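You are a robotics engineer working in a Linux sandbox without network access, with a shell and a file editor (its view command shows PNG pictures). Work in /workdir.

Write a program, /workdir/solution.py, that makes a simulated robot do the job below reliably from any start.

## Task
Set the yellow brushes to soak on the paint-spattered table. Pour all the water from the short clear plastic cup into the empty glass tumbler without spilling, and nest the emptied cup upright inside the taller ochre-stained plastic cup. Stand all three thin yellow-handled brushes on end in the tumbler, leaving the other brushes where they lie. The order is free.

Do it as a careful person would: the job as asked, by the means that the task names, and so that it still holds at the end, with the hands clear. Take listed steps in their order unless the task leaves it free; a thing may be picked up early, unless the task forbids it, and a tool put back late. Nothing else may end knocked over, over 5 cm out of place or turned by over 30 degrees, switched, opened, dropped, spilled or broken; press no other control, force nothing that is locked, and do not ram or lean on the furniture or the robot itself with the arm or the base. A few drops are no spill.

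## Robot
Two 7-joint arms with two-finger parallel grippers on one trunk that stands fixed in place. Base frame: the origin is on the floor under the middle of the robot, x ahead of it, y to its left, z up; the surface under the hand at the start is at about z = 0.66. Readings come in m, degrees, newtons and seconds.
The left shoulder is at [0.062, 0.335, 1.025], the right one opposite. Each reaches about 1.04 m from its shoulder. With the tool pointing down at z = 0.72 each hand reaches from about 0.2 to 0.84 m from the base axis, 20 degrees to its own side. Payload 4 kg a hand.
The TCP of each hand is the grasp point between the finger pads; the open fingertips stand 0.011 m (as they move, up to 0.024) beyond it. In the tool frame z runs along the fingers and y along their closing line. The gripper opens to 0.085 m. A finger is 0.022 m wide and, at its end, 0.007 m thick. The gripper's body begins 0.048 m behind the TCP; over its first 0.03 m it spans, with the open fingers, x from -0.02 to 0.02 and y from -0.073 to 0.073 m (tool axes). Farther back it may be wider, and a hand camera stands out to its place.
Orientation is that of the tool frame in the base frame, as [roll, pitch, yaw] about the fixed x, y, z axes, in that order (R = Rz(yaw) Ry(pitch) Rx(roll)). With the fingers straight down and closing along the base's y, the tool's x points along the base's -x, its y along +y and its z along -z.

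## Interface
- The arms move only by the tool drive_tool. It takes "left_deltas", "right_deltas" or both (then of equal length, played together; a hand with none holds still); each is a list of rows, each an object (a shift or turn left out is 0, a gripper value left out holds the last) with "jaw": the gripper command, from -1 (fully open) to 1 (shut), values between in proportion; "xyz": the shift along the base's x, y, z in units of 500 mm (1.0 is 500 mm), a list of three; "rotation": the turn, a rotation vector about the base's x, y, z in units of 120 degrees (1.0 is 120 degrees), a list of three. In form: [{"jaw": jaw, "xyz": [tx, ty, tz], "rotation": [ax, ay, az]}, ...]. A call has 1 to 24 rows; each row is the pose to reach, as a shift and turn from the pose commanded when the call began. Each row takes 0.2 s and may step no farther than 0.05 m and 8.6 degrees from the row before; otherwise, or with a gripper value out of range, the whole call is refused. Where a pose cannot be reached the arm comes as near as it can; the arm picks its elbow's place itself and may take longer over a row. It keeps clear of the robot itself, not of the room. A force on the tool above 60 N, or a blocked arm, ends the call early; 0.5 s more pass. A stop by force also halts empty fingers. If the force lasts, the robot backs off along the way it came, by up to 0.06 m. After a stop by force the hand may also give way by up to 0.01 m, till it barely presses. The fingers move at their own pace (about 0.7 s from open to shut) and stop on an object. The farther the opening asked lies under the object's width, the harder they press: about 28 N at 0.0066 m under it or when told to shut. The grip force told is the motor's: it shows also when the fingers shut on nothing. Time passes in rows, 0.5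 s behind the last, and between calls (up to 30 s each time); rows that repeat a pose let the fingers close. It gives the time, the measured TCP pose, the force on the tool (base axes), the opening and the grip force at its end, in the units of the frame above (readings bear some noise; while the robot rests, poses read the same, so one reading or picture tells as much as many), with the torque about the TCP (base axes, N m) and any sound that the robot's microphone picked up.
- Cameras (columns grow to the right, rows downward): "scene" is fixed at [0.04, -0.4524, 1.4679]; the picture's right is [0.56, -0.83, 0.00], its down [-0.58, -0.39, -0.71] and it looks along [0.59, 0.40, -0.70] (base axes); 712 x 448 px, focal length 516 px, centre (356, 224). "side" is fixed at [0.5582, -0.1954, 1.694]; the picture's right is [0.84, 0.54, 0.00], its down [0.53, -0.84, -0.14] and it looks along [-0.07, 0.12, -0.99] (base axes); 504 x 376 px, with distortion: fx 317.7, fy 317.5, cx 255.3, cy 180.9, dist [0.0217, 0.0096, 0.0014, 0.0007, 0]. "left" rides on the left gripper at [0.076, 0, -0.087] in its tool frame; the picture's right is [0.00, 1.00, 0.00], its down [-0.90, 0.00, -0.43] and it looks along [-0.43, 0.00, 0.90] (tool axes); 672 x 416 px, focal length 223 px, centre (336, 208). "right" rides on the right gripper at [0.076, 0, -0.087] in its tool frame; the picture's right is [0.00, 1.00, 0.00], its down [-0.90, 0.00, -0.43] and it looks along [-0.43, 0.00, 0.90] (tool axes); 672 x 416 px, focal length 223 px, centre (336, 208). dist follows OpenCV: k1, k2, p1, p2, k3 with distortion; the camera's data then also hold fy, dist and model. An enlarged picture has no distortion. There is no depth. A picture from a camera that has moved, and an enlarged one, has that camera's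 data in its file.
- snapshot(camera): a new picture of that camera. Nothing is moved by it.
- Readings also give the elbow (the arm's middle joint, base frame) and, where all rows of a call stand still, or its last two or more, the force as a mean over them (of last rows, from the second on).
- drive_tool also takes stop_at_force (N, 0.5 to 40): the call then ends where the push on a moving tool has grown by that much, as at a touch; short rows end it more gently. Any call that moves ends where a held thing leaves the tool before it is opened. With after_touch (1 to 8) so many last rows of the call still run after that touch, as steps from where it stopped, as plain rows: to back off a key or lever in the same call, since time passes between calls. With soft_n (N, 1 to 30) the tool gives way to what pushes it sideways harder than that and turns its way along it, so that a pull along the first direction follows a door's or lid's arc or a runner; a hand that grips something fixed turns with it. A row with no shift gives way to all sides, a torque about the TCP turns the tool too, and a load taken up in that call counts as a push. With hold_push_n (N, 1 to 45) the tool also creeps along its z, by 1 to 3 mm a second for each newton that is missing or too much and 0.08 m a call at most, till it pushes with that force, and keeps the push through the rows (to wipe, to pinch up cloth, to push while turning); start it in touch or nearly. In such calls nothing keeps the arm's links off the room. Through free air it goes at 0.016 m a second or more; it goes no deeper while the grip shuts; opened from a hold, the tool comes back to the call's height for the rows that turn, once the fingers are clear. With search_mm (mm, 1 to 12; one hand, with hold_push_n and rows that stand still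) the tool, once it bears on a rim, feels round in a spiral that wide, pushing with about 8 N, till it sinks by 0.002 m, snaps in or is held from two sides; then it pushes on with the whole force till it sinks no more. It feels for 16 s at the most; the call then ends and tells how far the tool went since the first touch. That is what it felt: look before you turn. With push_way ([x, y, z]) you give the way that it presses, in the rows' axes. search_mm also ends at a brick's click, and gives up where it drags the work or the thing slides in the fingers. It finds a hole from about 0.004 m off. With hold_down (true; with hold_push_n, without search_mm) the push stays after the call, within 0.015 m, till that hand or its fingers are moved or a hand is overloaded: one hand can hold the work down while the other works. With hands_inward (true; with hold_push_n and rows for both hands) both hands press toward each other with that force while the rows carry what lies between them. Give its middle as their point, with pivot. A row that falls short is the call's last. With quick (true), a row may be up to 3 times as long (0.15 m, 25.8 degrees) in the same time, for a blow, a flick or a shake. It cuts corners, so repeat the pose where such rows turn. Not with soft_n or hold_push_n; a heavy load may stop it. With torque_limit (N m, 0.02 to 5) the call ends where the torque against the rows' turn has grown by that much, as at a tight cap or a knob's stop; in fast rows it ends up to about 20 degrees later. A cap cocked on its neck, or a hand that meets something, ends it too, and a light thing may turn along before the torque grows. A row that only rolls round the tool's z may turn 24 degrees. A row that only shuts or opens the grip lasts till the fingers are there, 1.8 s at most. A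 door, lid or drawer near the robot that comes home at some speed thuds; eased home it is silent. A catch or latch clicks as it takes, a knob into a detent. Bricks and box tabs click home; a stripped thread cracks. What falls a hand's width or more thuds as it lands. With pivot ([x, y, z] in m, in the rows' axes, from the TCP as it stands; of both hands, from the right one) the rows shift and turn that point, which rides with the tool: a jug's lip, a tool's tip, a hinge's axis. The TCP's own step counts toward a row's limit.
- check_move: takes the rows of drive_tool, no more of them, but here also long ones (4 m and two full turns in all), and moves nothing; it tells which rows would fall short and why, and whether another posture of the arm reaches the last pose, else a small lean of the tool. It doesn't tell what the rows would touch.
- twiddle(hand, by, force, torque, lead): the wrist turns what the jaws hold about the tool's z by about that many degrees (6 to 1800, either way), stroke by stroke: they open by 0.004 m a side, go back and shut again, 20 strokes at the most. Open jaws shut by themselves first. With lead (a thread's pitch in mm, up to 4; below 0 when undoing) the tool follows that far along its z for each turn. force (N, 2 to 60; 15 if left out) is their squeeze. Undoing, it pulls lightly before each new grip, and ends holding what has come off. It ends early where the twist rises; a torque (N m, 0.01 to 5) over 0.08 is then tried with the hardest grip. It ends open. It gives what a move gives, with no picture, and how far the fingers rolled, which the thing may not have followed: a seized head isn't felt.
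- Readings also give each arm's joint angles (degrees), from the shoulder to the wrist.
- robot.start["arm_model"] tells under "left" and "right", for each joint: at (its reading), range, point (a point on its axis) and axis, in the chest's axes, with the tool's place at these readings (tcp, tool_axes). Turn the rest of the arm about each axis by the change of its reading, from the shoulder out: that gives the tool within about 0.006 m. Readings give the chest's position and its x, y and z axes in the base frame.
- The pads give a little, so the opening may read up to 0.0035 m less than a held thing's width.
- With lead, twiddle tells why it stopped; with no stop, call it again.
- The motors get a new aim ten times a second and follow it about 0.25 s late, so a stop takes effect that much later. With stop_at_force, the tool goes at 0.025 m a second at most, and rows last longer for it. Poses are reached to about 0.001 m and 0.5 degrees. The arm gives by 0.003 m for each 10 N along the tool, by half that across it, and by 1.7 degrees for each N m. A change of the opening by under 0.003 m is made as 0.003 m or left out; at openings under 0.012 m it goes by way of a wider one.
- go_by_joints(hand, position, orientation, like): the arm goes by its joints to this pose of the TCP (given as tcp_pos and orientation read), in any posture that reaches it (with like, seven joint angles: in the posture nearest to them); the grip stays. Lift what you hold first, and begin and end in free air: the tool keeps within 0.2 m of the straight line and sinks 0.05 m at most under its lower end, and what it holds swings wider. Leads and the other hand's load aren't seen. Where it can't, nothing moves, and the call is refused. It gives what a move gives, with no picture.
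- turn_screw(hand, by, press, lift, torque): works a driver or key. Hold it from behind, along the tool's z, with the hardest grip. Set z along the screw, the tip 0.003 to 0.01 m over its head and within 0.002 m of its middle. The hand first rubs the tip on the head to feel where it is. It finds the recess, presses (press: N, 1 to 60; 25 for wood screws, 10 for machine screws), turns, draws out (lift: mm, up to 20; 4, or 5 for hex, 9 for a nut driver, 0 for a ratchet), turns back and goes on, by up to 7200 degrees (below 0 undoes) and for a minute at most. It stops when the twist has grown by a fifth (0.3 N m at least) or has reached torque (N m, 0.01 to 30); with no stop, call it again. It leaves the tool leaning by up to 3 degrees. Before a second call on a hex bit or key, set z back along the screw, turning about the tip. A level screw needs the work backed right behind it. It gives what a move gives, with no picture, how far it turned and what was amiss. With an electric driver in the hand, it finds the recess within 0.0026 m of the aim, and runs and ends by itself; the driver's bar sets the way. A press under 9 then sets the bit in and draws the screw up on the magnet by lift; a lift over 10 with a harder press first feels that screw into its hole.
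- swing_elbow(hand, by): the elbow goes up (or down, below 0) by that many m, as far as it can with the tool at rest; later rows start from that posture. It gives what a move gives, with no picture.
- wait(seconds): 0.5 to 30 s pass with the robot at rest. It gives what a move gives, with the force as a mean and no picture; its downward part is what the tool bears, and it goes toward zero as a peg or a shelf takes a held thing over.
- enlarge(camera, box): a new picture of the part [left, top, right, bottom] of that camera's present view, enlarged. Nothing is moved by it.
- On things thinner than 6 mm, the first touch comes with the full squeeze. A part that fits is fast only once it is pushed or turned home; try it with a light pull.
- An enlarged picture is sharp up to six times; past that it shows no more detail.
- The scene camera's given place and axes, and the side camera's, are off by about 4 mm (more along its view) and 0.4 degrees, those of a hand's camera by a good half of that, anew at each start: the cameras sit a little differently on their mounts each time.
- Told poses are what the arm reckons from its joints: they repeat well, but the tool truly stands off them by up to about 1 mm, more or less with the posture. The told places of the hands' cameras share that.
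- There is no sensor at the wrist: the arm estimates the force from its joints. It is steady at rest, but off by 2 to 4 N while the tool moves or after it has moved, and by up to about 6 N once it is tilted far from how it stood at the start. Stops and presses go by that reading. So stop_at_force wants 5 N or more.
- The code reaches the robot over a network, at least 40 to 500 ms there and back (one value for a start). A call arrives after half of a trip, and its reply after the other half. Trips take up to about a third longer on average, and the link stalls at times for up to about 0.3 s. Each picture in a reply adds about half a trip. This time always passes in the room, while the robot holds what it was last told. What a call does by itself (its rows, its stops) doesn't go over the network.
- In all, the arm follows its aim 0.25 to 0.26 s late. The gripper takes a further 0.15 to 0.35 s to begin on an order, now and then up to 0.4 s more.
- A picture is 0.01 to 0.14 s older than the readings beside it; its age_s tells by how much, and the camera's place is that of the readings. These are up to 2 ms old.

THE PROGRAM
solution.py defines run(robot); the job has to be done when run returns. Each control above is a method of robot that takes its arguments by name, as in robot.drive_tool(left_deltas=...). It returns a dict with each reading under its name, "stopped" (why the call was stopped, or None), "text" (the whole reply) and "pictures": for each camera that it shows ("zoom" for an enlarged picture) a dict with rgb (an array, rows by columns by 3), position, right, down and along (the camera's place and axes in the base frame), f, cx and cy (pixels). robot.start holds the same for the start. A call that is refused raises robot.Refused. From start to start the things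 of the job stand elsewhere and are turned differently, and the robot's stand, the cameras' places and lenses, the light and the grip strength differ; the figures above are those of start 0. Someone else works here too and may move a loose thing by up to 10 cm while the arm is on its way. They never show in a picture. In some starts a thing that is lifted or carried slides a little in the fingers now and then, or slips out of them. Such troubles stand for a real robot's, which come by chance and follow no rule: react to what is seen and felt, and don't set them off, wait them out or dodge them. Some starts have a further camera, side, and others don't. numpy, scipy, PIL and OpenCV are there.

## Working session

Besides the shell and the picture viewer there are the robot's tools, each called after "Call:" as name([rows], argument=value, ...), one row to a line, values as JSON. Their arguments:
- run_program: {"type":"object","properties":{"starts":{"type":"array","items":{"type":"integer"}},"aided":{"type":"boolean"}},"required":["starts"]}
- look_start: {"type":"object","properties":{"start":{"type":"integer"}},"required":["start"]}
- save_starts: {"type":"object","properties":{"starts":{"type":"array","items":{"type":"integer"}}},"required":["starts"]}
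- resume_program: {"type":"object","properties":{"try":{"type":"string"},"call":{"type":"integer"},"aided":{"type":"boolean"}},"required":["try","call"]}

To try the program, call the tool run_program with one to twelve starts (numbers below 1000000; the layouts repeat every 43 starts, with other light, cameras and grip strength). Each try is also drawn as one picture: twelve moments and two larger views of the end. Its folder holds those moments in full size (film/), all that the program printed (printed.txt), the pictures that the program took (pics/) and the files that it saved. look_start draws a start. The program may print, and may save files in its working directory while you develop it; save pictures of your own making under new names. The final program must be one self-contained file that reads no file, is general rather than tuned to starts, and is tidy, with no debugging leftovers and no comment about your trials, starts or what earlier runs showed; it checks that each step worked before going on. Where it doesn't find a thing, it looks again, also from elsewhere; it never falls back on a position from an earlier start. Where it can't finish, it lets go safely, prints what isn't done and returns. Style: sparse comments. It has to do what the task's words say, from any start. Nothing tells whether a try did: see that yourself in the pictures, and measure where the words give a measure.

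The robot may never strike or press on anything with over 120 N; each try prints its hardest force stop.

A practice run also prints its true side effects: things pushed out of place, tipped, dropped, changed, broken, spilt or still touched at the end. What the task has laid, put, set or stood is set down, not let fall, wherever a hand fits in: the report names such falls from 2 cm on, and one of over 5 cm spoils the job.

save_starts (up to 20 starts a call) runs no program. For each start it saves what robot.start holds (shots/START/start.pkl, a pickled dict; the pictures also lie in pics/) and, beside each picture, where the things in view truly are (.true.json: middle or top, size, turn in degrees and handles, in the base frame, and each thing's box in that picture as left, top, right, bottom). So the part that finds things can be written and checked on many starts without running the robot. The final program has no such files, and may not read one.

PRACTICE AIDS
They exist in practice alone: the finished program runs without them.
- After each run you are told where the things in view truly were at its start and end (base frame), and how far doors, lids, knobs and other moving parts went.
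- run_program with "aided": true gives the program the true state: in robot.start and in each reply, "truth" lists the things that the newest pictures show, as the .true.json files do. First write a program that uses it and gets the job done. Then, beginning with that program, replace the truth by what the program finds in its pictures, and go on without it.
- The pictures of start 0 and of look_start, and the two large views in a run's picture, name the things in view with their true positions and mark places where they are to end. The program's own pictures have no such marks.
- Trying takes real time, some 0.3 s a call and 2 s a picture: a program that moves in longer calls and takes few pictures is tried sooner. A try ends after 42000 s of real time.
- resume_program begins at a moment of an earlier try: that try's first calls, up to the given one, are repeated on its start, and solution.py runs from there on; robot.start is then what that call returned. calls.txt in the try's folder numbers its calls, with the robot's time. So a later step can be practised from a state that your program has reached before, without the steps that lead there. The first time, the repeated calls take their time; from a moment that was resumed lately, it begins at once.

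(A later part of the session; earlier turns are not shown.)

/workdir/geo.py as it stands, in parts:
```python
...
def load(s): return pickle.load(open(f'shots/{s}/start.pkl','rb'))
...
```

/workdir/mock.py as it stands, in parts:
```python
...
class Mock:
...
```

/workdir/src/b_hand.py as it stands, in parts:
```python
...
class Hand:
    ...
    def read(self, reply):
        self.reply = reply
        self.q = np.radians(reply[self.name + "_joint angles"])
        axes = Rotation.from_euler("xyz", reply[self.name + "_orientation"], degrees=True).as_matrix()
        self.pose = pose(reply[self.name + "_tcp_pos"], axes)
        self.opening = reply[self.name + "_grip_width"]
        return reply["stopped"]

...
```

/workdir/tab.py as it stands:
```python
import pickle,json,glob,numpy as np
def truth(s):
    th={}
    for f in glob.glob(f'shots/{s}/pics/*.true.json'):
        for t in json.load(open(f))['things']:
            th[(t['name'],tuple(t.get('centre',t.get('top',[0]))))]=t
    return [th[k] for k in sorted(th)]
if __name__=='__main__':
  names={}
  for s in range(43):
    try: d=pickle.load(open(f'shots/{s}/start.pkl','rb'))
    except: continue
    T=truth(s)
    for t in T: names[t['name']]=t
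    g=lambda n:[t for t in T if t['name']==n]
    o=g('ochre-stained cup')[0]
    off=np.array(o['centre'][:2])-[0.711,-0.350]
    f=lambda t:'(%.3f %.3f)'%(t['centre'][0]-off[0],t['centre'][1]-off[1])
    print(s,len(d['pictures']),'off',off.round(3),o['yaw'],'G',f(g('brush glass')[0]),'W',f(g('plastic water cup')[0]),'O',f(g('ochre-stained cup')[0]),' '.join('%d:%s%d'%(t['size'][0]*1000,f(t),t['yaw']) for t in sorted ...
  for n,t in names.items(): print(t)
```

```bash
cd /workdir && cat src/b_hand.py src/c_plan.py
```

```text
# ---------------------------------------------------------------- moving

LINK_RADII = np.array([0.07, 0.07, 0.075, 0.08, 0.09, 0.075, 0.07, 0.07, 0.07])
NO_BALLS = np.zeros((0, 4))


class Hand:
    """One arm: its readings, its plans and its moves."""

    def __init__(self, robot, name):
        self.robot, self.name = robot, name
        self.arm = Arm(robot.start, name)
        self.random = np.random.default_rng(1)
        self.load = NO_BALLS
        self.read(robot.start)

    def read(self, reply):
        self.reply = reply
        self.q = np.radians(reply[self.name + "_joint angles"])
        axes = Rotation.from_euler("xyz", reply[self.name + "_orientation"], degrees=True).as_matrix()
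        self.pose = pose(reply[self.name + "_tcp_pos"], axes)
        self.opening = reply[self.name + "_grip_width"]
        return reply["stopped"]

    def picture(self, box=None):
        if box is None:
            return self.robot.snapshot(camera=self.name)["pictures"][self.name]
        return self.robot.enlarge(camera=self.name, box=box)["pictures"]["zoom"]

    def body(self):
        """This arm as obstacles for the other one."""
        _, shoulder, _, elbow, _, wrist, _ = self.arm.forward(self.q)[1]
        flange, tcp = carry(self.pose, np.array([[0.02, 0, -0.15], [0, 0, -0.04]]))
        return [rod(shoulder, elbow, 0.08), rod(elbow, wrist, 0.08), rod(wrist, flange, 0.08), rod(flange, tcp, 0.1)]

    def room(self, q, balls, obstacles):
        """Clearance of the hand and the links in these postures."""
        return np.minimum(swept(self.arm.forward(q)[0], balls, obstacles),
                          clearance(self.arm.links(q), LINK_RADII, obstacles))

    def rate(self, q, paths, obstacles):
        """Follows each path from its posture. Gives the postures and a cost, infinite where it can't be done."""
        postures, reached = self.arm.follow(q, paths)
        slack = self.arm.slack(postures).min(1)
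        free = clearance(self.arm.links(postures), LINK_RADII, obstacles).min(1)
        travel = np.abs(np.diff(postures, axis=1)).sum(1).max(1)
        cost = 4 * np.maximum(0, 0.4 - slack) + 25 * np.maximum(0, 0.05 - free) + 0.1 * travel
        return postures, np.where(reached & (slack > 0.09) & (free > 0), cost, np.inf)

    def options(self, paths, costs, obstacles, seeds=8):
        """Ways to follow the tool paths, as (path number, postures), the cheapest first."""
        index = np.repeat(np.arange(len(paths)), seeds)
        q = self.q + self.random.normal(size=(len(index), 7)) * [0.4, 0.3, 0.5, 0.2, 0.6, 0.2, 1.8]
        q[::seeds] = self.q
        q = (self.arm.solve(q, paths[index, 0], 25) + np.pi) % (2 * np.pi) - np.pi
        points = self.arm.forward(q)[1]
        usable = (self.arm.slack(q) > 0.09) & (points[:, 3, 2] > points[:, 1, 2] + 0.1)
        usable &= q[:, 1] * self.arm.zero[1] > 0
        index, q = index[usable], q[usable]
        if not len(index):
            return []
        postures, cost = self.rate(q, paths[index], obstacles)
        cost = cost + np.asarray(costs)[index] + np.abs(q - self.q) @ [0.2, 0.2, 0.2, 0.1, 0.2, 0.2, 0.03]
        return [(index[k], postures[k]) for k in np.argsort(cost) if np.isfinite(cost[k])]

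    def route(self, goal, obstacles):
        """Postures to pass on the way to the goal posture, or None."""
        balls = np.vstack([hand_balls(self.opening), self.load])
        need = min(0.025, self.room(np.array([self.q, goal]), balls, obstacles).min() - 0.002)
        t = np.linspace(0, 1, 20)[:, None]
        for count, spread in ((1, 0), (150, 0.2), (300, 0.4), (500, 0.6)):
            via = self.q + self.random.uniform(0.2, 0.8, (count, 1)) * (goal - self.q)
            via = (via + spread * self.random.normal(size=(count, 7)))[:, None]
            q = np.concatenate([self.q + t * (via - self.q), via + t * (goal - via)], 1)
            good = (self.room(q, balls, obstacles).min(1) > need) & (self.arm.slack(via[:, 0]) > 0.03)
            if good.any():
                tcp = self.arm.forward(q)[0][..., :3, 3]
                length = np.linalg.norm(np.diff(tcp, axis=1), axis=-1).sum(1)
                length += 0.1 * np.linalg.norm(np.diff(q, axis=1), axis=-1).sum(1)
                return [via[np.argmin(np.where(good, length, np.inf)), 0], goal] if spread else [goal]
        return None

    def travel(self, route):
        """Goes by the joints, in hops short enough to keep to the planned line."""
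        for goal in route:
            start = self.q
            hops = int(np.ceil((np.abs(goal - start) / [0.6, 0.6, 0.6, 0.6, 0.8, 0.8, 1.5]).max()))
            for k in range(1, hops + 1):
                q = start + (goal - start) * k / hops
                tool = self.arm.forward(q)[0]
                stop = self.read(self.robot.go_by_joints(
                    hand=self.name, position=tool[:3, 3].tolist(), like=np.degrees(q).tolist(),
                    orientation=Rotation.from_matrix(tool[:3, :3]).as_euler("xyz", degrees=True).tolist()))
                if stop:
                    raise Failed(stop)

    def begin(self, paths, costs, obstacles, seeds=8):
        """Takes the hand to the start of the best of the paths and tells which it is."""
        for index, postures in self.options(paths, costs, obstacles, seeds)[:12]:
            route = self.route(postures[0], obstacles)
            if route is not None:
                self.travel(route)
                return index
        raise Failed("no way for the arm")

    def send(self, poses, opening=None, **extra):
        shift, spin = gap(self.pose, poses)
        rows = [{"xyz": (s / 0.5).tolist(), "rotation": (np.degrees(w) / 120).tolist()} for s, w in zip(shift, spin)]
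        if opening is not None:
            for row in rows:
                row["jaw"] = float(np.clip(1 - 2 * opening / OPEN, -1, 1))
        return self.read(self.robot.drive_tool(**{self.name + "_deltas": rows}, **extra))

    def drive(self, path, step=0.03, spin=6.0, **extra):
        """Follows the poses with eased rows of at most step metres and spin degrees. Tells why it stopped, if it did."""
        path = np.concatenate([self.pose[None], np.reshape(path, (-1, 4, 4))])
        shifts, spins = gap(path[:-1], path[1:])
        lengths = np.maximum(np.linalg.norm(shifts, axis=1) / step, np.degrees(np.linalg.norm(spins, axis=1)) / spin)
        marks = np.r_[0, np.cumsum(lengths + 1e-9)]
        calls = int(np.ceil(marks[-1] / 21))
        for part in range(calls):
            count = int(np.ceil(marks[-1] / calls)) + 2
            pace = np.minimum(3, np.minimum(np.arange(1, count + 1), np.arange(count, 0, -1)))
            along = (part + np.cumsum(pace) / pace.sum()) * marks[-1] / calls
            k = np.clip(np.searchsorted(marks, along) - 1, 0, len(lengths) - 1)
            t = ((along - marks[k]) / np.diff(marks)[k])[:, None]
            rows = pose(path[k, :3, 3] + t * shifts[k], Rotation.from_rotvec(t * spins[k]).as_matrix() @ path[k, :3, :3])
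            stop = self.send(rows, **extra)
            if stop:
                return stop
        return None

    def move(self, path, **settings):
        stop = self.drive(path, **settings)
        if stop:
            raise Failed(stop)

    def grip(self, opening):
        self.send(np.array([self.pose] * 3), opening)
        return self.opening


def trunk(start):
    base = np.eye(4)
    shoulders = [Arm(start, name).points[1] for name in ("left", "right")]
    return ([box(base, -0.12, 0.16, -0.48, 0.48, 0, 0.75), rod(np.array([-0.045, 0, 0.7]), np.array([-0.045, 0, 1.7]), 0.05)]
            + [rod(s * [1, 1, 0], s, 0.06) for s in shoulders])


# ---------------------------------------------------------------- the cup's motions

TAPER = np.arctan((CUP[1] - CUP[0] - 0.003) / CUP[2])
LAST_TILT = np.radians(112)


def pinch(around, lean, flip, depth):
    """Tool pose, in the cup's frame, with the wall between the fingertips to that depth."""
    out = heading(around)
    along = np.cross(UP, out)
    axes = turn(along, TAPER) @ turn(out, lean) @ np.stack([along, out, -UP], 1) @ turn(UP, np.pi * flip)
    axes = axes if np.linalg.det(axes) > 0 else axes * [-1, 1, 1]
    back = tip_depth(0.005) - (depth - 0.011 * abs(np.sin(lean))) / np.cos(lean)
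    return pose(CUP[2] * UP + (CUP[1] - 0.004) * out - back * axes[:, 2], axes)


def pouring(glass, way, yaw, above, tilts):
    """Cup poses that tip it along the way while its lip stays over the tumbler's mouth."""
    axes = turn(heading(way + np.pi / 2), tilts) @ turn(UP, yaw)
    lip = CUP[1] * heading(way - yaw) + CUP[2] * UP
    rise = np.clip(0.031 / np.tan(np.minimum(tilts + TAPER, 1.5)), above, CUP[2] + 0.012)
    return pose(glass - 0.01 * heading(way) + (GLASS[2] + rise)[:, None] * UP - axes @ lip, axes)


def nesting(rim, away, yaw, depth):
    """Cup poses that bring its foot into the mouth at rim aslant, and right it as it sinks."""
    depths = np.r_[-0.09, -0.05, np.linspace(-0.022, depth, 7)]
    tilts = np.interp(depths, [-0.022, 0.012, 0.055], np.radians([30, 24, 0]))
    axes = turn(heading(away + np.pi / 2), tilts) @ turn(UP, yaw)
    feet = rim - depths[:, None] * axes[:, :, 2]
    feet[:2] = feet[2] + np.array([[0.11], [0.05]]) * heading(away) + 0.008 * UP
    return pose(feet, axes)


# ---------------------------------------------------------------- the brushes' motions

BRUSH_RADIUS = 0.003
GLASS_FLOOR = 0.009


def brush_grasp(reach, slant):
    """Tool pose, in the brush's frame, that far from its tip. That frame lies at the tip of the
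    bristles, with x along the handle and z up while the brush lies on the table."""
    axes = turn([0, 1, 0], slant) @ np.diag([1.0, -1, -1])
    lowest = tip_depth(0.005) * np.cos(slant) + 0.011 * abs(np.sin(slant))
    height = lowest - BRUSH_RADIUS + 0.0005
    return pose([reach + height * np.tan(slant), 0, height], axes)


def standing(glass, way, lean, spin):
    """Brush poses that lower its tip into the tumbler and leave it leaning along the way."""
    out = np.array([-0.003, -0.003, -0.008, -0.014, -0.019])
    heights = GLASS[2] + np.array([0.045, 0.02, -0.01, -0.05, GLASS_FLOOR + 0.005 - GLASS[2]])
    leans = np.minimum(lean, np.radians([14, 14, 14, 18, 30]))
    axes = turn(heading(way + np.pi / 2), leans) @ turn(UP, way + spin) @ turn([0, 1, 0], -np.pi / 2)
    return pose(glass + out[:, None] * heading(way) + heights[:, None] * UP, axes)


def leaning(glass, way, length):
    """The two ends of a brush at rest in the tumbler."""
    tip = glass + GLASS_FLOOR * UP - 0.025 * heading(way)
    return tip, tip + length * unit(glass + GLASS[2] * UP + 0.029 * heading(way) - tip)
```

```bash
cd /workdir && cat src/devlib.py src/x2.py mock.py
```

```text
import pickle
def T_of(robot,name,cam='side',reply=None):
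    r=reply or robot.snapshot(camera=cam)
    t=r['truth']; t=t['things'] if isinstance(t,dict) else t
    return [x for x in t if x['name']==name]
def true_table(robot):
    o=T_of(robot,'ochre-stained cup',reply=robot.start)[0]
    return pose([*o['centre'][:2],0],turn(UP,np.radians(o['yaw']+180)))@pose([-0.21,0.435,0],np.eye(3))
def foot(t): return np.array([*t['centre'][:2],t['foot_top_z'][0]])
LOG=[]
def things(r):
    t=r.get('truth',[]); return t['things'] if isinstance(t,dict) else t
def proj_(c,P):
    P=np.asarray(P,float)-c['position'];z=P@c['along']
    return np.stack([c['cx']+c['f']*(P@c['right'])/z,c['cy']+c['f']*(P@c['down'])/z],-1)
def cam_of(H,start):
    c=start['pictures'][H.name];T0=pose(start[H.name+'_tcp_pos'],Rotation.from_euler('xyz',start[H.name+'_orientation'],degrees=True).as_matrix())
    M=H.pose@np.linalg.inv(T0);d=dict(c);d['position']=carry(M,c['position'][None])[0]
    for k in('right','down','along'):d[k]=M[:3,:3]@c[k]
    return d
def shot(robot,H,tag,pts=None,box=None):
    if pts is not None:
        px=proj_(cam_of(H,robot.start),pts);lo=np.clip(px.min(0),0,[640,400]);hi=np.clip(px.max(0),lo+16,[672,416])
        box=[int(lo[0]),int(lo[1]),int(hi[0]),int(hi[1])]
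    r=robot.snapshot(camera=H.name) if box is None else robot.enlarge(camera=H.name,box=box)
    c=r['pictures'][H.name if box is None else 'zoom']
    LOG.append(dict(tag=tag,cam=c,truth=things(r),hand=H.name,poses={h.name:h.pose for h in HANDS},opening=HANDS[0].opening,box=box))
    return things(r)
def ring(p,r): return p+r*np.array([heading(a) for a in np.arange(12)*np.pi/6])
HANDS=[]

def run(robot):
    try: job(robot)
    finally:
        pass
        if not hasattr(robot,"arm"):pickle.dump(LOG,open('log.pkl','wb'))
def job(robot):
    table=true_table(robot);a0=np.arctan2(table[1,0],table[0,0])
    at=lambda *p:carry(table,np.array([p]))[0]
    W,G,O=[foot(T_of(robot,n,reply=robot.start)[0]) for n in('plastic water cup','brush glass','ochre-stained cup')]
    H,L=Hand(robot,'right'),Hand(robot,'left');HANDS[:]=[H,L]
    def get(T,n):
        t=[x for x in T if x['name']==n];return t[0] if t else None
    def cupshow(tag,held=None):
        t=get(shot(robot,H,tag),'plastic water cup')
        if t is None: print(tag,'cup unseen',H.opening);return
        e=(np.linalg.inv(H.pose)@np.r_[t['centre'],1])[:3]-(np.linalg.inv(held)@[0,0,0.039,1])[:3]
        print(tag,'t',H.reply['t'],'w',H.opening,H.reply['right_grasp_force'],'err',(e*1000).round(),'tilt',t['tilt'],flush=True)
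    def wherecheck(tag,T,n,old):
        t=get(T,n)
        if t is None or t['tilt']>5:return old
        if np.linalg.norm(foot(t)[:2]-old[:2])>0.003: print('MOVED',n,'at',tag,H.reply['t'],(foot(t)-old).round(3))
        return foot(t)
    room=furniture(table)+trunk(robot.start)
    obs=room+[vessel(G,GLASS),vessel(O,OCHRE)]
    def watch(d):
        tgt=at(0.31,-0.15,0.82)
        Rs=[(aim(a0+np.radians(a),np.radians(b))@turn(UP,np.radians(c)),0.08*(b-45)+0.02*abs(a+110)) for a in(-120,-110,-100) for b in (45,50,55,60,65) for c in (0,90,270)]
        L.begin(np.array([[pose(tgt-d*R[:,2],R)] for R,_ in Rs]),[c for _,c in Rs],obs+H.body())
    watch(0.5)
    obs+=L.body();room+=L.body()
    def survey(tag,p,tgt):
        Rs=[]
        for a in range(0,360,30):
            z=unit(at(*tgt)-at(*p));x=unit(np.cross(np.cross(z,heading(a0+np.radians(a))),z));Rs.append(np.stack([x,np.cross(z,x),z],1))
        H.begin(np.array([[pose(at(*p)-R@[0.076,0,-0.087],R)] for R in Rs]),[0]*12,obs)
        return shot(robot,H,tag)
    survey('sv1',(0.12,-0.17,1.08),(0.13,-0.17,0.66))
    shot(robot,H,'sv1a',np.array([at(x,y,0.66) for x in(-0.02,0.19) for y in(0.02,-0.35)]))
    shot(robot,H,'sv1b',np.array([at(x,y,0.66) for x in(0.15,0.36) for y in(0.02,-0.35)]))
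    shot(robot,H,'sv1g',ring(at(0.31,-0.18,0.75),0.13))
    shot(robot,L,'Lg',ring(at(0.31,-0.18,0.75),0.13))
    survey('sv2',(0.3,-0.13,1.04),(0.3,-0.17,0.66))
    T=shot(robot,H,'sv2g',ring(at(0.31,-0.18,0.75),0.13))
    W=wherecheck('sv2',T,'plastic water cup',W);G=wherecheck('sv2',T,'brush glass',G)
    cb=vessel_balls(CUP);hb=hand_balls(0.006);tilts=np.linspace(0,LAST_TILT,9)
    def pours(held,cup,lead):
        out=[]
        around=np.arctan2(held[1,3],held[0,3])
        for way in a0+np.radians(range(0,360,30)):
          for yaw in np.radians(range(-150,151,30)):
            if np.cos(around+yaw-way)>0.2: continue
            C=pouring(G,way,yaw,0.02,tilts)
            c2=min(swept(C@held,hb,obs).min(),swept(C,cb,obs).min()+0.003)
            if c2<0.008: continue
            D=np.concatenate([lead,line(lead[-1],C[0],5)])
            c3=min(swept(D@held,hb,obs).min(),swept(D[-6:],cb,obs).min()+0.003)
            if c3<0.003: continue
            out.append((np.concatenate([D,C[1:]])@held,min(c2,c3),way,yaw))
        return out
    for attempt in range(3):
        obs=room+[vessel(G,GLASS),vessel(O,OCHRE)]
        cup=pose(W,np.eye(3));paths=[];costs=[];info=[]
        up=shifted(cup,0.025*UP+0.012*table[:3,1]);high=shifted(cup,0.115*UP+0.03*table[:3,1]);lead=through([cup,up,high],2)[1:]
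        for psi in np.radians(range(0,360,15)):
          for lean in np.radians((-32,32)):
            for flip in (0,1):
                held=pinch(a0+psi,lean,flip,0.02);g=cup@held
                if held[2,0]>0: continue
                P=through([shifted(g,-0.045*g[:3,2]),g],2)
                c=swept(P,hand_balls(0.024),obs).min()
                if c<0.004: continue
                for Q,c2,way,yaw in pours(held,cup,lead):
                    paths.append(np.concatenate([P,Q]));costs.append(-60*min(c,c2,0.02)+0.2*abs(yaw));info.append((held,way,yaw,np.degrees([psi,lean,way-a0,yaw]).round(),flip,round(c,3),round(c2,3)))
        H.grip(0.024)
        k=H.begin(np.array(paths),costs,obs+[vessel(W,CUP)],4)
        P=paths[k];held,way,yaw=info[k][:3];print(len(paths),info[k][3:])
        T=shot(robot,H,'precup');shot(robot,H,'precupz',ring(W+0.078*UP,0.06))
        W2=wherecheck('precup',T,'plastic water cup',W);G2=wherecheck('precup',T,'brush glass',G)
        ok=np.linalg.norm(W2-W)<0.003 and np.linalg.norm(G2-G)<0.003;W,G=W2,G2
        if ok:break
    H.move(P[2],step=0.015);cupshow('astride',held)
    H.send(H.pose[None],0.0);cupshow('grip',held)
    H.move(P[3:5],step=0.015);cupshow('lift1',held)
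    H.move(P[5:7],step=0.015);cupshow('lift2',held)
    G=wherecheck('lift2',LOG[-1]['truth'],'brush glass',G)
    C=pouring(G,way,yaw,0.02,np.linspace(0,LAST_TILT,29))
    H.move(C[0]@held,step=0.015);cupshow('over',held)
    T=shot(robot,H,'overg',ring(G+0.1*UP,0.07));shot(robot,L,'Loverg',ring(G+0.1*UP,0.1))
    G=wherecheck('over',T,'brush glass',G)
    C=pouring(G,way,yaw,0.02,np.linspace(0,LAST_TILT,29))
    for a,b in((0,8),(8,15),(15,22),(22,29)):
        H.move(C[a:b]@held,spin=3);cupshow('tilt%d'%(4*(b-1)),held)
    robot.wait(seconds=1.5)
    H.move(C[::-1]@held);cupshow('back',held)
    H.load=moved(np.linalg.inv(held),cb)
    paths=[];costs=[];info=[]
    rim=O+OCHRE[2]*UP
    for yaw in np.radians(range(0,360,5)):
        C=nesting(rim,a0+np.pi/2,yaw,CUP[2]-0.022)
        c=min(swept(C@held,hb,room).min(),swept(C,cb,room).min()+0.004)
        if c>0.002: paths.append(C@held);costs.append(-200*min(c,0.02));info.append((np.degrees(yaw).round(),round(c,3)))
    k=H.begin(np.array(paths),costs,obs);print(info[k]);P=paths[k]
    cupshow('prenest',held);T=shot(robot,H,'prenestz',ring(rim,0.07));wherecheck('prenest',T,'ochre-stained cup',O)
    H.move(P[:3],step=0.02);cupshow('above',held);wherecheck('above',LOG[-1]['truth'],'ochre-stained cup',O)
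    H.move(P[3:],step=0.008,spin=3);cupshow('in',held)
    H.grip(0.02);H.load=NO_BALLS
    H.move([shifted(P[-1],-0.04*P[-1][:3,2]),shifted(P[-1],-0.06*P[-1][:3,2]+0.06*table[:3,1])],step=0.02)
    shot(robot,H,'nested',ring(rim,0.07))
    stood=[]
    def lying(T): return sorted([t for t in T if t['name']=='fine brush' and t['centre'][2]<0.68 and t['tilt']<10 and round(t['size'][0],3) in (0.26,0.193,0.168) and t['size'][0] not in [s[0] for s in stood]],key=lambda t:-t['size'][0])
    def bframe(t):
        d=heading(np.radians(t['yaw']));return pose(np.array(t['centre'])+d*t['size'][0]/2,turn(UP,np.radians(t['yaw'])+np.pi))
    for attempt in range(7):
        if len(stood)==3:break
        H.grip(OPEN)
        T=survey('bsv',(0.12,-0.17,1.08),(0.13,-0.17,0.66));G=wherecheck('bsv',T,'brush glass',G)
        B=lying(T)
        if not B: print('none lying');break
        obs=room+[vessel(G,GLASS),vessel(O,OCHRE)]+[rod(*leaning(G,w,l),0.012) for l,w in stood]
        t=B[0];F=bframe(t);Ln=t['size'][0]
        others=[rod(*carry(bframe(o),np.array([[0,0,0],[o['size'][0],0,0]])),0.003) for o in B[1:]]
        paths=[];costs=[];info=[]
        for reach in np.arange(0.125,Ln-0.02,0.015):
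            for slant in np.radians((0,-12,12)):
                held=brush_grasp(reach,slant);g=F@held
                P=through([shifted(g,0.09*UP),g],3);c=swept(P,hand_balls(0.02),obs[1:]+others).min()
                if c>0.001: paths.append(P);costs.append(-100*min(c,0.012)+10*abs(slant)+10*abs(reach-0.14));info.append((held,round(reach,3),np.degrees(slant).round(),round(c,3)))
        k=H.begin(np.array(paths),costs,obs,12);held=info[k][0];P=paths[k];print('brush',Ln,info[k][1:],np.degrees(H.q).round())
        T=shot(robot,H,'prebrush');shot(robot,H,'prebrushz',box=[250,30,422,356])
        t2=[x for x in lying(T) if x['size'][0]==Ln]
        if t2 and np.abs(bframe(t2[0])-F).max()>0.02 or t2 and np.abs(bframe(t2[0])-F)[:3,3].max()>0.003: print('MOVED brush',t,t2[0]);continue
        H.grip(0.02)
        H.move(shifted(P[-1],0.008*UP),step=0.02)
        T=shot(robot,H,'lowbrush')
        stop=H.drive(shifted(P[-1],-0.006*UP),step=0.005,stop_at_force=5)
        print('touch',stop and stop[:60],'dz %.1f'%(1000*(H.pose[2,3]-P[-1][2,3])),H.reply['right_ft_force'])
        H.move(shifted(H.pose,0.0015*UP))
        H.send(H.pose[None],0.0)
        def bshow(tag):
            T=shot(robot,H,tag);t=[x for x in T if x['name']=='fine brush' and x['size'][0]==Ln]
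            e=(np.linalg.inv(H.pose)@np.r_[t[0]['centre'],1])[:3]-(np.linalg.inv(held)@[Ln/2,0,0,1])[:3] if t else np.zeros(3)
            print(' ',tag,'t',H.reply['t'],'w',H.opening,H.reply['right_grasp_force'],'err',(e*1000).round(),t and (t[0]['tilt'],t[0]['foot_top_z']),flush=True)
            return np.linalg.norm(e)<0.04
        bshow('bgrip')
        stop=H.drive(P[0],step=0.02)
        if stop:print(stop)
        if not bshow("blift") and not hasattr(robot,"arm"):continue
        H.load=moved(np.linalg.inv(held),rod_balls([0,0,0],[Ln,0,0],0.008,12))
        paths=[];costs=[];info=[]
        lean=np.radians(22 if not stood else 14)
        for way in a0+np.radians(range(-80,61,10)):
            if any(abs(way-w)<np.radians(35) for _,w in stood):continue
            for spin in np.radians((-40,-20,0,20,40)):
                P=standing(G,way,lean,spin)@held;P=np.concatenate([P,shifted(P[-1],-0.05*P[-1][:3,2]+0.01*UP)[None]])
                c=swept(P,hand_balls(0.02),obs).min()
                if c>0.004: paths.append(P);costs.append(-100*min(c,0.015)+abs(way-a0+0.2)+abs(spin));info.append((way,np.degrees([way-a0,spin]).round(),round(c,3)))
        try:k=H.begin(np.array(paths),costs,obs,4)
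        except Failed as e: print('FAILED',e);H.load=NO_BALLS;continue
        P=paths[k];print('  stand',info[k][1:],np.degrees(H.q).round())
        ok=bshow('babove');G2=wherecheck('babove',LOG[-1]['truth'],'brush glass',G)
        shot(robot,L,'Lbabove',np.vstack([ring(G+0.1*UP,0.07),ring(G+0.4*UP,0.1)]))
        H.load=NO_BALLS
        if not ok and not hasattr(robot,"arm"):continue
        P=shifted(P,G2-G);G=G2
        H.move(P[1:5],step=0.015);bshow('bin')
        shot(robot,L,'Lbin',np.vstack([ring(G,0.07),ring(G+0.28*UP,0.12)]))
        H.grip(0.02);H.move(P[5],step=0.015)
        T=shot(robot,L,'Lstood',np.vstack([ring(G,0.07),ring(G+0.28*UP,0.14)]));shot(robot,H,'stood')
        stood.append((Ln,info[k][0]))
        print('  now',[(x['size'][0],(np.array(x['centre'])-G).round(3).tolist(),x['tilt'],x['foot_top_z'][0]) for x in T if x['name']=='fine brush' and x['tilt']>20])
    obs=room+[vessel(G,GLASS),vessel(O,OCHRE)]+[rod(*leaning(G,w,l),0.012) for l,w in stood]
    survey('end',(0.12,-0.17,1.08),(0.2,-0.17,0.66));shot(robot,H,'endz',ring(G+0.15*UP,0.16))
import numpy as np,copy
from scipy.spatial.transform import Rotation
from geo import load,truth
class Refused(Exception):pass
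class Mock:
    Refused=Refused
    def __init__(s,n,ns):
        s.ns=ns;s.start=load(n);s.start['truth']=truth(n);s.st={k:v for k,v in s.start.items() if k!='pictures'}
        s.arm={h:ns['Arm'](s.start,h) for h in('left','right')};s.q={h:s.arm[h].zero.copy() for h in s.arm};s.log=[];s.calls=0
    def rep(s):
        s.calls+=1
        for h in s.arm:
            T=s.arm[h].forward(s.q[h])[0]
            s.st[h+'_tcp_pos']=T[:3,3].tolist();s.st[h+'_orientation']=Rotation.from_matrix(T[:3,:3]).as_euler('xyz',degrees=True).tolist();s.st[h+'_joint angles']=np.degrees(s.q[h]).tolist()
        d=dict(s.st);d['pictures']=dict(s.start['pictures'],zoom=s.start['pictures']['right']);return d
    def drive_tool(s,left_deltas=None,right_deltas=None,**k):
        for h,rows in(('left',left_deltas),('right',right_deltas)):
            if not rows:continue
            assert len(rows)<=24
            T=s.arm[h].forward(s.q[h])[0];last=T
            for r in rows:
                G=s.ns['pose'](T[:3,3]+0.5*np.array(r['xyz']),Rotation.from_rotvec(np.radians(120*np.array(r['rotation']))).as_matrix()@T[:3,:3])
                a,b=s.ns['gap'](last,G);assert np.linalg.norm(a)<=0.05 and np.degrees(np.linalg.norm(b))<=8.6,(a,b);last=G
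                s.q[h]=s.arm[h].solve(s.q[h],G,3);s.st['t']+=0.2;s.log.append((h,s.q[h]))
                if s.arm[h].slack(s.q[h])<0.03: print('LIMIT',h,np.degrees(s.q[h]).round())
                if 'jaw' in r:s.st[h+'_grip_width']=0.0425*(1-r['jaw'])
        return s.rep()
    def go_by_joints(s,hand,position,orientation,like):
        s.q[hand]=np.radians(like);s.st['t']+=1.5;s.log.append((hand,s.q[hand]));return s.rep()
    def snapshot(s,camera):return s.rep()
    def enlarge(s,camera,box):return s.rep()
    def wait(s,seconds):return s.rep()
if __name__=='__main__':
    import sys,runpy,time
    ns=runpy.run_path('solution.py')
    for n in sys.argv[1:]:
        t=time.time();m=Mock(int(n),ns);ns['run'](m);print('start',n,'cpu %.1f'%(time.time()-t),'calls',m.calls,'t %.0f'%m.st['t'])
```

```bash
cd /workdir && python3 - <<'E'
import re
s=open('src/x2.py').read()
s=s.replace("for way in a0+np.radians(range(-80,61,10)):\n            if any(abs(way-w)<np.radians(35) for _,w in stood):continue","for way in a0+np.radians(range(-110,91,10)):\n            if any(abs(way-w)<np.radians(28) for _,w in stood):continue")
open('src/x2.py','w').write(s)
s=open('src/b_hand.py').read()
s=s.replace('''        index = np.repeat(np.arange(len(paths)), seeds)
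''','''        if not len(paths):
            return []
        index = np.repeat(np.arange(len(paths)), seeds)
''')
open('src/b_hand.py','w').write(s)
E
./mk.sh a_core.py b_hand.py c_plan.py devlib.py x2.py && time python3 mock.py 0 1 21 2>&1 | grep -v "err \[" | tail -60
```

```text
41 (array([180.,  32.,  60.,  60.]), 1, np.float64(0.013), np.float64(0.011))
(np.float64(350.0), np.float64(0.008))
brush 0.26 (np.float64(0.14), np.float64(0.0), np.float64(0.04)) [ 17.  43. -21. 105.  24.  37.  -8.]
touch None dz -6.0 [0.0, 0.0, 0.0]
  stand (array([0., 0.]), np.float64(0.032)) [ -4.  45. -18. 128.  35. -62.   6.]
  now []
brush 0.193 (np.float64(0.14), np.float64(0.0), np.float64(0.047)) [ -2.  39. -28. 120.  36.  30. 150.]
touch None dz -6.0 [0.0, 0.0, 0.0]
  stand (array([-60.,   0.]), np.float64(0.015)) [ 38.  49. -21. 112. -69. -83.  26.]
  now []
brush 0.168 (np.float64(0.14), np.float64(0.0), np.float64(0.072)) [ -19.   48.  -44.  109. -132.  -44.  -26.]
touch None dz -6.0 [0.0, 0.0, 0.0]
  stand (array([-30., -20.]), np.float64(0.011)) [ 36.  48. -20. 118. -58. -81.  26.]
  now []
start 0 cpu 8.1 calls 149 t 116
Traceback (most recent call last):
  File "/workdir/mock.py", line 37, in <module>
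    t=time.time();m=Mock(int(n),ns);ns['run'](m);print('start',n,'cpu %.1f'%(time.time()-t),'calls',m.calls,'t %.0f'%m.st['t'])
                                    ~~~~~~~~~^^^
  File "solution.py", line 484, in run
    try: job(robot)
         ~~~^^^^^^^
  File "solution.py", line 557, in job
    k=H.begin(np.array(paths),costs,obs+[vessel(W,CUP)],4)
  File "solution.py", line 342, in begin
    raise Failed("no way for the arm")
<run_path>.Failed: no way for the arm
real	0m10.739s
user	0m10.341s
sys	0m0.391s
```

```bash
cd /workdir && cat > dbg.py <<'E'
import sys,runpy,numpy as np,time
from mock import Mock
ns=runpy.run_path('solution.py')
H=ns['Hand']
oo=H.options
def options(self,paths,costs,obstacles,seeds=8):
    r=oo(self,paths,costs,obstacles,seeds);print('   options',self.name,len(paths),len(r));return r
H.options=options
for n in sys.argv[1:]:
    t=time.time();m=Mock(int(n),ns)
    try: ns['run'](m)
    except Exception as e: print('EXC',repr(e),np.degrees(m.q['left']).round(),np.degrees(m.q['right']).round())
    print('start',n,'cpu %.1f'%(time.time()-t),'calls',m.calls,'t %.0f'%m.st['t'])
E
python3 dbg.py 1 2 3 4 5 21 2>&1 | grep -v "err \[" | grep -v "touch\|now"; python3 -c "
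from geo import load
print(load(0)['arm_model']['right']['range'])"
```

```text
   options left 45 142
   options right 12 51
   options right 12 38
   options right 39 0
EXC Failed('no way for the arm') [ -83.   41. -121.   94.   15.   72.  122.] [168. -51. 100.  87.  56.  87.   5.]
start 1 cpu 2.1 calls 16 t 13
   options left 45 141
   options right 12 64
   options right 12 78
   options right 41 8
41 (array([345., -32., 150.,   0.]), 0, np.float64(0.007), np.float64(0.011))
   options right 8 53
(np.float64(55.0), np.float64(0.009))
   options right 12 82
   options right 24 238
brush 0.26 (np.float64(0.14), np.float64(0.0), np.float64(0.016)) [ 15.  46. -32. 104.  36.  41. 150.]
   options right 67 105
  stand (array([-20., -40.]), np.float64(0.029)) [  49.   53.  -19.  105.  104.   89. -145.]
   options right 12 72
   options right 8 94
brush 0.193 (np.float64(0.14), np.float64(0.0), np.float64(0.017)) [ 25.  40.  -7. 107.   9.  33.   7.]
   options right 37 46
  stand (array([-50.,   0.]), np.float64(0.016)) [ 38.  49. -26. 119. -62. -86.  23.]
   options right 12 53
   options right 6 23
brush 0.168 (np.float64(0.14), np.float64(0.0), np.float64(0.095)) [  -9.   45.  -41.  113. -133.  -39.  -44.]
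   options right 23 31
  stand (array([-80.,   0.]), np.float64(0.015)) [ 48.  57. -22.  88. -92. -96.  35.]
   options right 12 54
start 2 cpu 7.5 calls 149 t 115
   options left 45 127
   options right 12 51
   options right 12 32
   options right 43 1
43 (array([ 45., -32., 180., -60.]), 0, np.float64(0.006), np.float64(0.008))
   options right 8 9
(np.float64(355.0), np.float64(0.009))
   options right 12 71
   options right 24 143
brush 0.26 (np.float64(0.14), np.float64(0.0), np.float64(0.064)) [-113.  -47. -139.  105.  137.  -45.   32.]
   options right 58 41
  stand (array([10.,  0.]), np.float64(0.026)) [-151.  -49. -141.  130.   54.  -95.  -23.]
   options right 12 61
   options right 8 57
brush 0.193 (np.float64(0.125), np.float64(0.0), np.float64(0.012)) [-108.  -71.  -97.  109.  106.  -78. -101.]
   options right 34 1
  stand (array([-20., -20.]), np.float64(0.007)) [-119.  -47. -163.  132.  -43.  -67.   -3.]
   options right 12 43
   options right 4 25
brush 0.168 (np.float64(0.14), np.float64(0.0), np.float64(0.002)) [-131.  -51. -133.  100.  -47.   51.   64.]
   options right 24 6
  stand (array([-50.,   0.]), np.float64(0.015)) [-109.  -46. -154.  125.  -60.  -54.    1.]
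   options right 12 62
start 3 cpu 7.8 calls 157 t 128
   options left 45 125
   options right 12 50
   options right 12 32
   options right 34 0
EXC Failed('no way for the arm') [ 12.   1.  11.  75. -27.  90. 151.] [167. -54.  96.  87.  59.  89.   3.]
start 4 cpu 1.4 calls 11 t 5
   options left 45 60
   options right 12 45
   options right 12 84
   options right 30 2
30 (array([345., -32., 120., -30.]), 0, np.float64(0.012), np.float64(0.011))
   options right 8 29
(np.float64(55.0), np.float64(0.009))
   options right 12 49
   options right 24 119
brush 0.26 (np.float64(0.125), np.float64(0.0), np.float64(0.019)) [ 10.  38. -33. 126.  45.  28. 150.]
   options right 53 36
  stand (array([-100.,    0.]), np.float64(0.018)) [  75.   56.   21.   92.   49.   81. -142.]
   options right 12 37
   options right 12 34
brush 0.193 (np.float64(0.125), np.float64(-12.0), np.float64(0.045)) [  37.   33.   15.  130.   -6.   29. -150.]
   options right 2 4
  stand (array([-60., -40.]), np.float64(0.017)) [  77.   68.   25.   85.   52.   89. -135.]
   options right 12 40
   options right 3 33
brush 0.168 (np.float64(0.125), np.float64(0.0), np.float64(0.005)) [ 27.  38.  29. 120. -36.  31.  38.]
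   options right 12 2
  stand (array([-30., -20.]), np.float64(0.012)) [ 60.  47.  -7. 138. -70. -83.   2.]
   options right 12 13
start 5 cpu 19.3 calls 150 t 116
   options left 45 28
   options right 12 78
   options right 12 38
   options right 29 0
EXC Failed('no way for the arm') [ 148.   37. -154.  110.  -23.   93.   71.] [54. 49.  1. 48.  4. 79.  6.]
start 21 cpu 1.4 calls 18 t 16
[[-175.0, 175.0], [-126.0, 126.0], [-175.0, 175.0], [2.0, 145.0], [-175.0, 175.0], [-117.0, 117.0], [-175.0, 175.0]]
```

```bash
cd /workdir && python3 - <<'E'
from geo import load
import numpy as np
for s in range(33):
    d=load(s);print(s,np.round(d['right_joint angles']).astype(int),np.round(d['right_tcp_pos'],2),'|',np.round(d['left_joint angles']).astype(int),np.round(d['left_tcp_pos'],2))
m=load(0)['arm_model']['right']
for k in m:print(k,m[k])
E
cat geo.py study1.py | head -80
```

```text
0 [-46  34 -90  82  35  96 141] [ 0.45 -0.3   1.1 ] | [ 23  24 -17  64   7  93 141] [0.46 0.07 1.12]
1 [114 -32  78  87  31  99 148] [ 0.42 -0.35  1.13] | [ 18  23 -22  76   8  83 141] [0.45 0.08 1.07]
2 [-44  32 -81  87  32  88 143] [ 0.46 -0.29  1.07] | [ 10  19 -28  74   9  89 144] [0.44 0.12 1.11]
3 [112 -33  80  96  33  90 146] [ 0.41 -0.35  1.08] | [ 33  12  -8  76   2  93 139] [0.37 0.08 1.14]
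4 [110 -32  78  94  32  93 148] [ 0.41 -0.36  1.09] | [ 36  10  -3  74   0  95 141] [0.37 0.09 1.16]
5 [   5    8   36   88   -4   86 -148] [ 0.39 -0.49  1.11] | [ 43  36   0  36   0 108 136] [ 0.46 -0.05  1.15]
6 [118 -29  68  88  27 102 134] [ 0.37 -0.28  1.16] | [ 24  38 -18  49  11  94 142] [0.54 0.03 1.07]
7 [-50  27 -84  81  27  95 150] [ 0.44 -0.32  1.12] | [ 15  20 -23  70   8  91 143] [0.45 0.1  1.11]
8 [-50  36 -93  86  36  95 140] [ 0.44 -0.32  1.09] | [ 23  24 -18  62   7  95 141] [0.46 0.06 1.13]
9 [124 -23  82  90  23  93 139] [ 0.39 -0.24  1.12] | [ 39  11   1  73   0  96 142] [0.37 0.08 1.16]
10 [  41   21   83   91  -21   87 -138] [ 0.42 -0.44  1.09] | [ 29  40 -12  36   8 104 144] [0.54 0.02 1.12]
11 [  23   16   59   82  -13   89 -145] [ 0.43 -0.46  1.11] | [ 36  27   0  48   0 105 144] [0.46 0.04 1.17]
12 [114 -28  66  87  27 104 135] [ 0.36 -0.29  1.17] | [ 25  39 -18  43  11  99 143] [0.54 0.03 1.1 ]
13 [  27   15   63   79  -13   94 -146] [ 0.43 -0.46  1.14] | [ 32  15 -12  70   3  96 136] [0.37 0.06 1.15]
14 [124 -32  70  92  30  98 129] [ 0.38 -0.26  1.12] | [ 22  37 -19  49  12  95 143] [0.54 0.05 1.08]
15 [116 -34  80  94  34  92 144] [ 0.42 -0.34  1.08] | [ 18  21 -21  70   7  90 143] [0.45 0.09 1.11]
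16 [122 -22  82  92  22  91 140] [ 0.39 -0.25  1.11] | [ 21  23 -19  71   7  88 142] [0.45 0.08 1.09]
17 [-51  16 -83  90  16  88 148] [ 0.38 -0.25  1.11] | [ 32  25  -6  55   2 100 143] [0.46 0.05 1.15]
18 [-52  37 -96  87  37  96 139] [ 0.44 -0.33  1.09] | [ 25  23 -13  65   5  93 143] [0.45 0.07 1.12]
19 [  29   13   62   77  -12   97 -149] [ 0.43 -0.44  1.16] | [ 34  25  -1  51   0 104 145] [0.46 0.05 1.17]
20 [126 -25  82  92  24  92 136] [ 0.39 -0.24  1.11] | [ 14  21 -23  79   8  82 143] [0.45 0.11 1.06]
21 [ 45  20   0  78   0  82 134] [ 0.38 -0.01  1.07] | [ -63   31 -100   82   32  102  149] [0.41 0.36 1.15]
22 [ -19    1    8  101    0   79 -153] [ 0.34 -0.47  1.07] | [ 45  37  -2  45   1  98 134] [ 0.45 -0.07  1.1 ]
23 [-49  35 -92  85  36  95 140] [ 0.44 -0.31  1.09] | [ 35  28  -4  46   2 106 142] [0.46 0.03 1.17]
24 [  29   18   65   77  -16   95 -147] [ 0.45 -0.44  1.14] | [ 32  14 -12  71   3  95 136] [0.37 0.06 1.15]
25 [  32   23   63   85  -21   84 -149] [ 0.48 -0.4   1.07] | [ 26  38 -14  48   8  95 144] [0.54 0.03 1.08]
26 [  20   24   60   76  -20   91 -144] [ 0.48 -0.46  1.1 ] | [ 33  43  -5  30   4 107 144] [ 0.54 -0.01  1.11]
27 [108 -27  80  85  26  99 155] [ 0.4  -0.36  1.15] | [ 32  14 -12  74   3  92 137] [0.37 0.06 1.14]
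28 [ 25  24 -16  65   6  92 141] [ 0.46 -0.06  1.11] | [ -57   27 -106   83   27  104  136] [0.37 0.28 1.17]
29 [  -4    2   20   81   -1   97 -156] [ 0.37 -0.46  1.17] | [ 32  46 -18  35  13 100 138] [ 0.54 -0.04  1.07]
30 [  32   20   68   89  -18   84 -143] [ 0.44 -0.44  1.07] | [ 41  36  -4  32   2 112 137] [ 0.46 -0.03  1.17]
31 [-52  30 -88  82  30  96 148] [ 0.44 -0.33  1.12] | [ 35   9  -2  79   0  92 142] [0.36 0.1  1.14]
32 [ 44  17   0  73   0  90 136] [ 0.38 -0.02  1.11] | [  15   10   32   90   -6   81 -163] [0.44 0.4  1.08]
at [-46.39, 34.35, -89.93, 82.23, 34.61, 96.33, 140.82]
range [[-175.0, 175.0], [-126.0, 126.0], [-175.0, 175.0], [2.0, 145.0], [-175.0, 175.0], [-117.0, 117.0], [-175.0, 175.0]]
point [[0.06, -0.33, -0.1284], [0.0561, -0.3337, 0.0], [0.1334, -0.4241, 0.1737], [0.2116, -0.5062, 0.351], [0.3686, -0.3716, 0.3777], [0.4502, -0.305, 0.3894], [0.4502, -0.3048, 0.222]]
axis [[0.0, 0.0, 1.0], [0.7241, 0.6897, 0.0], [-0.3892, 0.4085, -0.8256], [-0.5686, 0.5986, 0.5643], [-0.7707, -0.6275, -0.1109], [-0.6314, 0.7755, -0.0003], [-0.0007, -0.0001, 1.0]]
slides [False, False, False, False, False, False, False]
tcp [0.4503, -0.3048, 0.0799]
tool_axes [[-1.0, 0.0005, -0.0007], [0.0005, 1.0, 0.0002], [0.0007, 0.0001, -1.0]]
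import pickle,json,glob,numpy as np,cv2
from tab import truth
def frame(s):
    """4x4: table frame (u,v,z; origin under ochre cup) -> base"""
    o=[t for t in truth(s) if t['name']=='ochre-stained cup'][0]
    a=np.radians(o['yaw']+180)
    T=np.eye(4);T[:2,:2]=[[np.cos(a),-np.sin(a)],[np.sin(a),np.cos(a)]];T[:2,3]=o['centre'][:2]
    return T
def load(s): return pickle.load(open(f'shots/{s}/start.pkl','rb'))
def proj(c,P):
    P=np.asarray(P,float)-c['position']
    z=P@c['along'];x=P@c['right']/z;y=P@c['down']/z
    if 'dist' in c:
        k1,k2,p1,p2,k3=c['dist'];r=x*x+y*y;g=1+k1*r+k2*r*r+k3*r**3
        x,y=x*g+2*p1*x*y+p2*(r+2*x*x),y*g+p1*(r+2*y*y)+2*p2*x*y
    return np.stack([c['cx']+c['f']*x,c['cy']+c.get('fy',c['f'])*y],-1)
def ray(c,px):
    d=np.array(c['along'])+np.array(c['right'])*(px[0]-c['cx'])/c['f']+np.array(c['down'])*(px[1]-c['cy'])/c.get('fy',c['f'])
    return d/np.linalg.norm(d)
def tb(T,P): return np.asarray(P)@T[:3,:3].T+T[:3,3]
def bt(T,P): return (np.asarray(P)-T[:3,3])@T[:3,:3]
def ortho(c,T,z,u=(-0.3,0.45),v=(-0.1,0.5),res=0.001):
    U,V=np.meshgrid(np.arange(u[0],u[1],res),np.arange(v[1],v[0],-res))
    p=proj(c,tb(T,np.stack([U,V,np.full_like(U,z)],-1))).astype(np.float32)-0.5
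    return cv2.remap(c['rgb'],p[...,0],p[...,1],cv2.INTER_CUBIC)
def save(f,rgb): cv2.imwrite(f,rgb[...,::-1])
exec(open('src/a_core.py').read())
from geo import *
def scene(s):
    T=frame(s);table=T@pose([-0.21,0.435,0],np.eye(3))
    g=lambda n:np.array([t for t in truth(s) if t['name']==n][0]['centre'])
    G,W,O=g('brush glass'),g('plastic water cup'),g('ochre-stained cup');G[2]=W[2]=0.66;O[2]=0.739
    return table,G,W,O
if __name__=='__main__':
  for s in (0,1,3,6,11,16,19,26,29,32,18):
    table,G,W,O=scene(s);a0=np.arctan2(table[1,0],table[0,0])
    obs=furniture(table)+[vessel(G,GLASS),vessel(O,OCHRE)]
    print('start',s)
    for zg in (0.035,0.045,0.055):
      for b in (10,20,30,40,50,60):
        row=[]
        for a in range(-60,46,15):
            R=aim(a0+np.radians(a),np.radians(b));g=pose(W+UP*zg,R)
            row.append(swept(through([shifted(g,-0.07*R[:,2]),g],5),hand_balls(0.080),obs).min())
        if max(row)>0.0: print(zg,b,' '.join('%4d'%(1000*x) for x in row))
```

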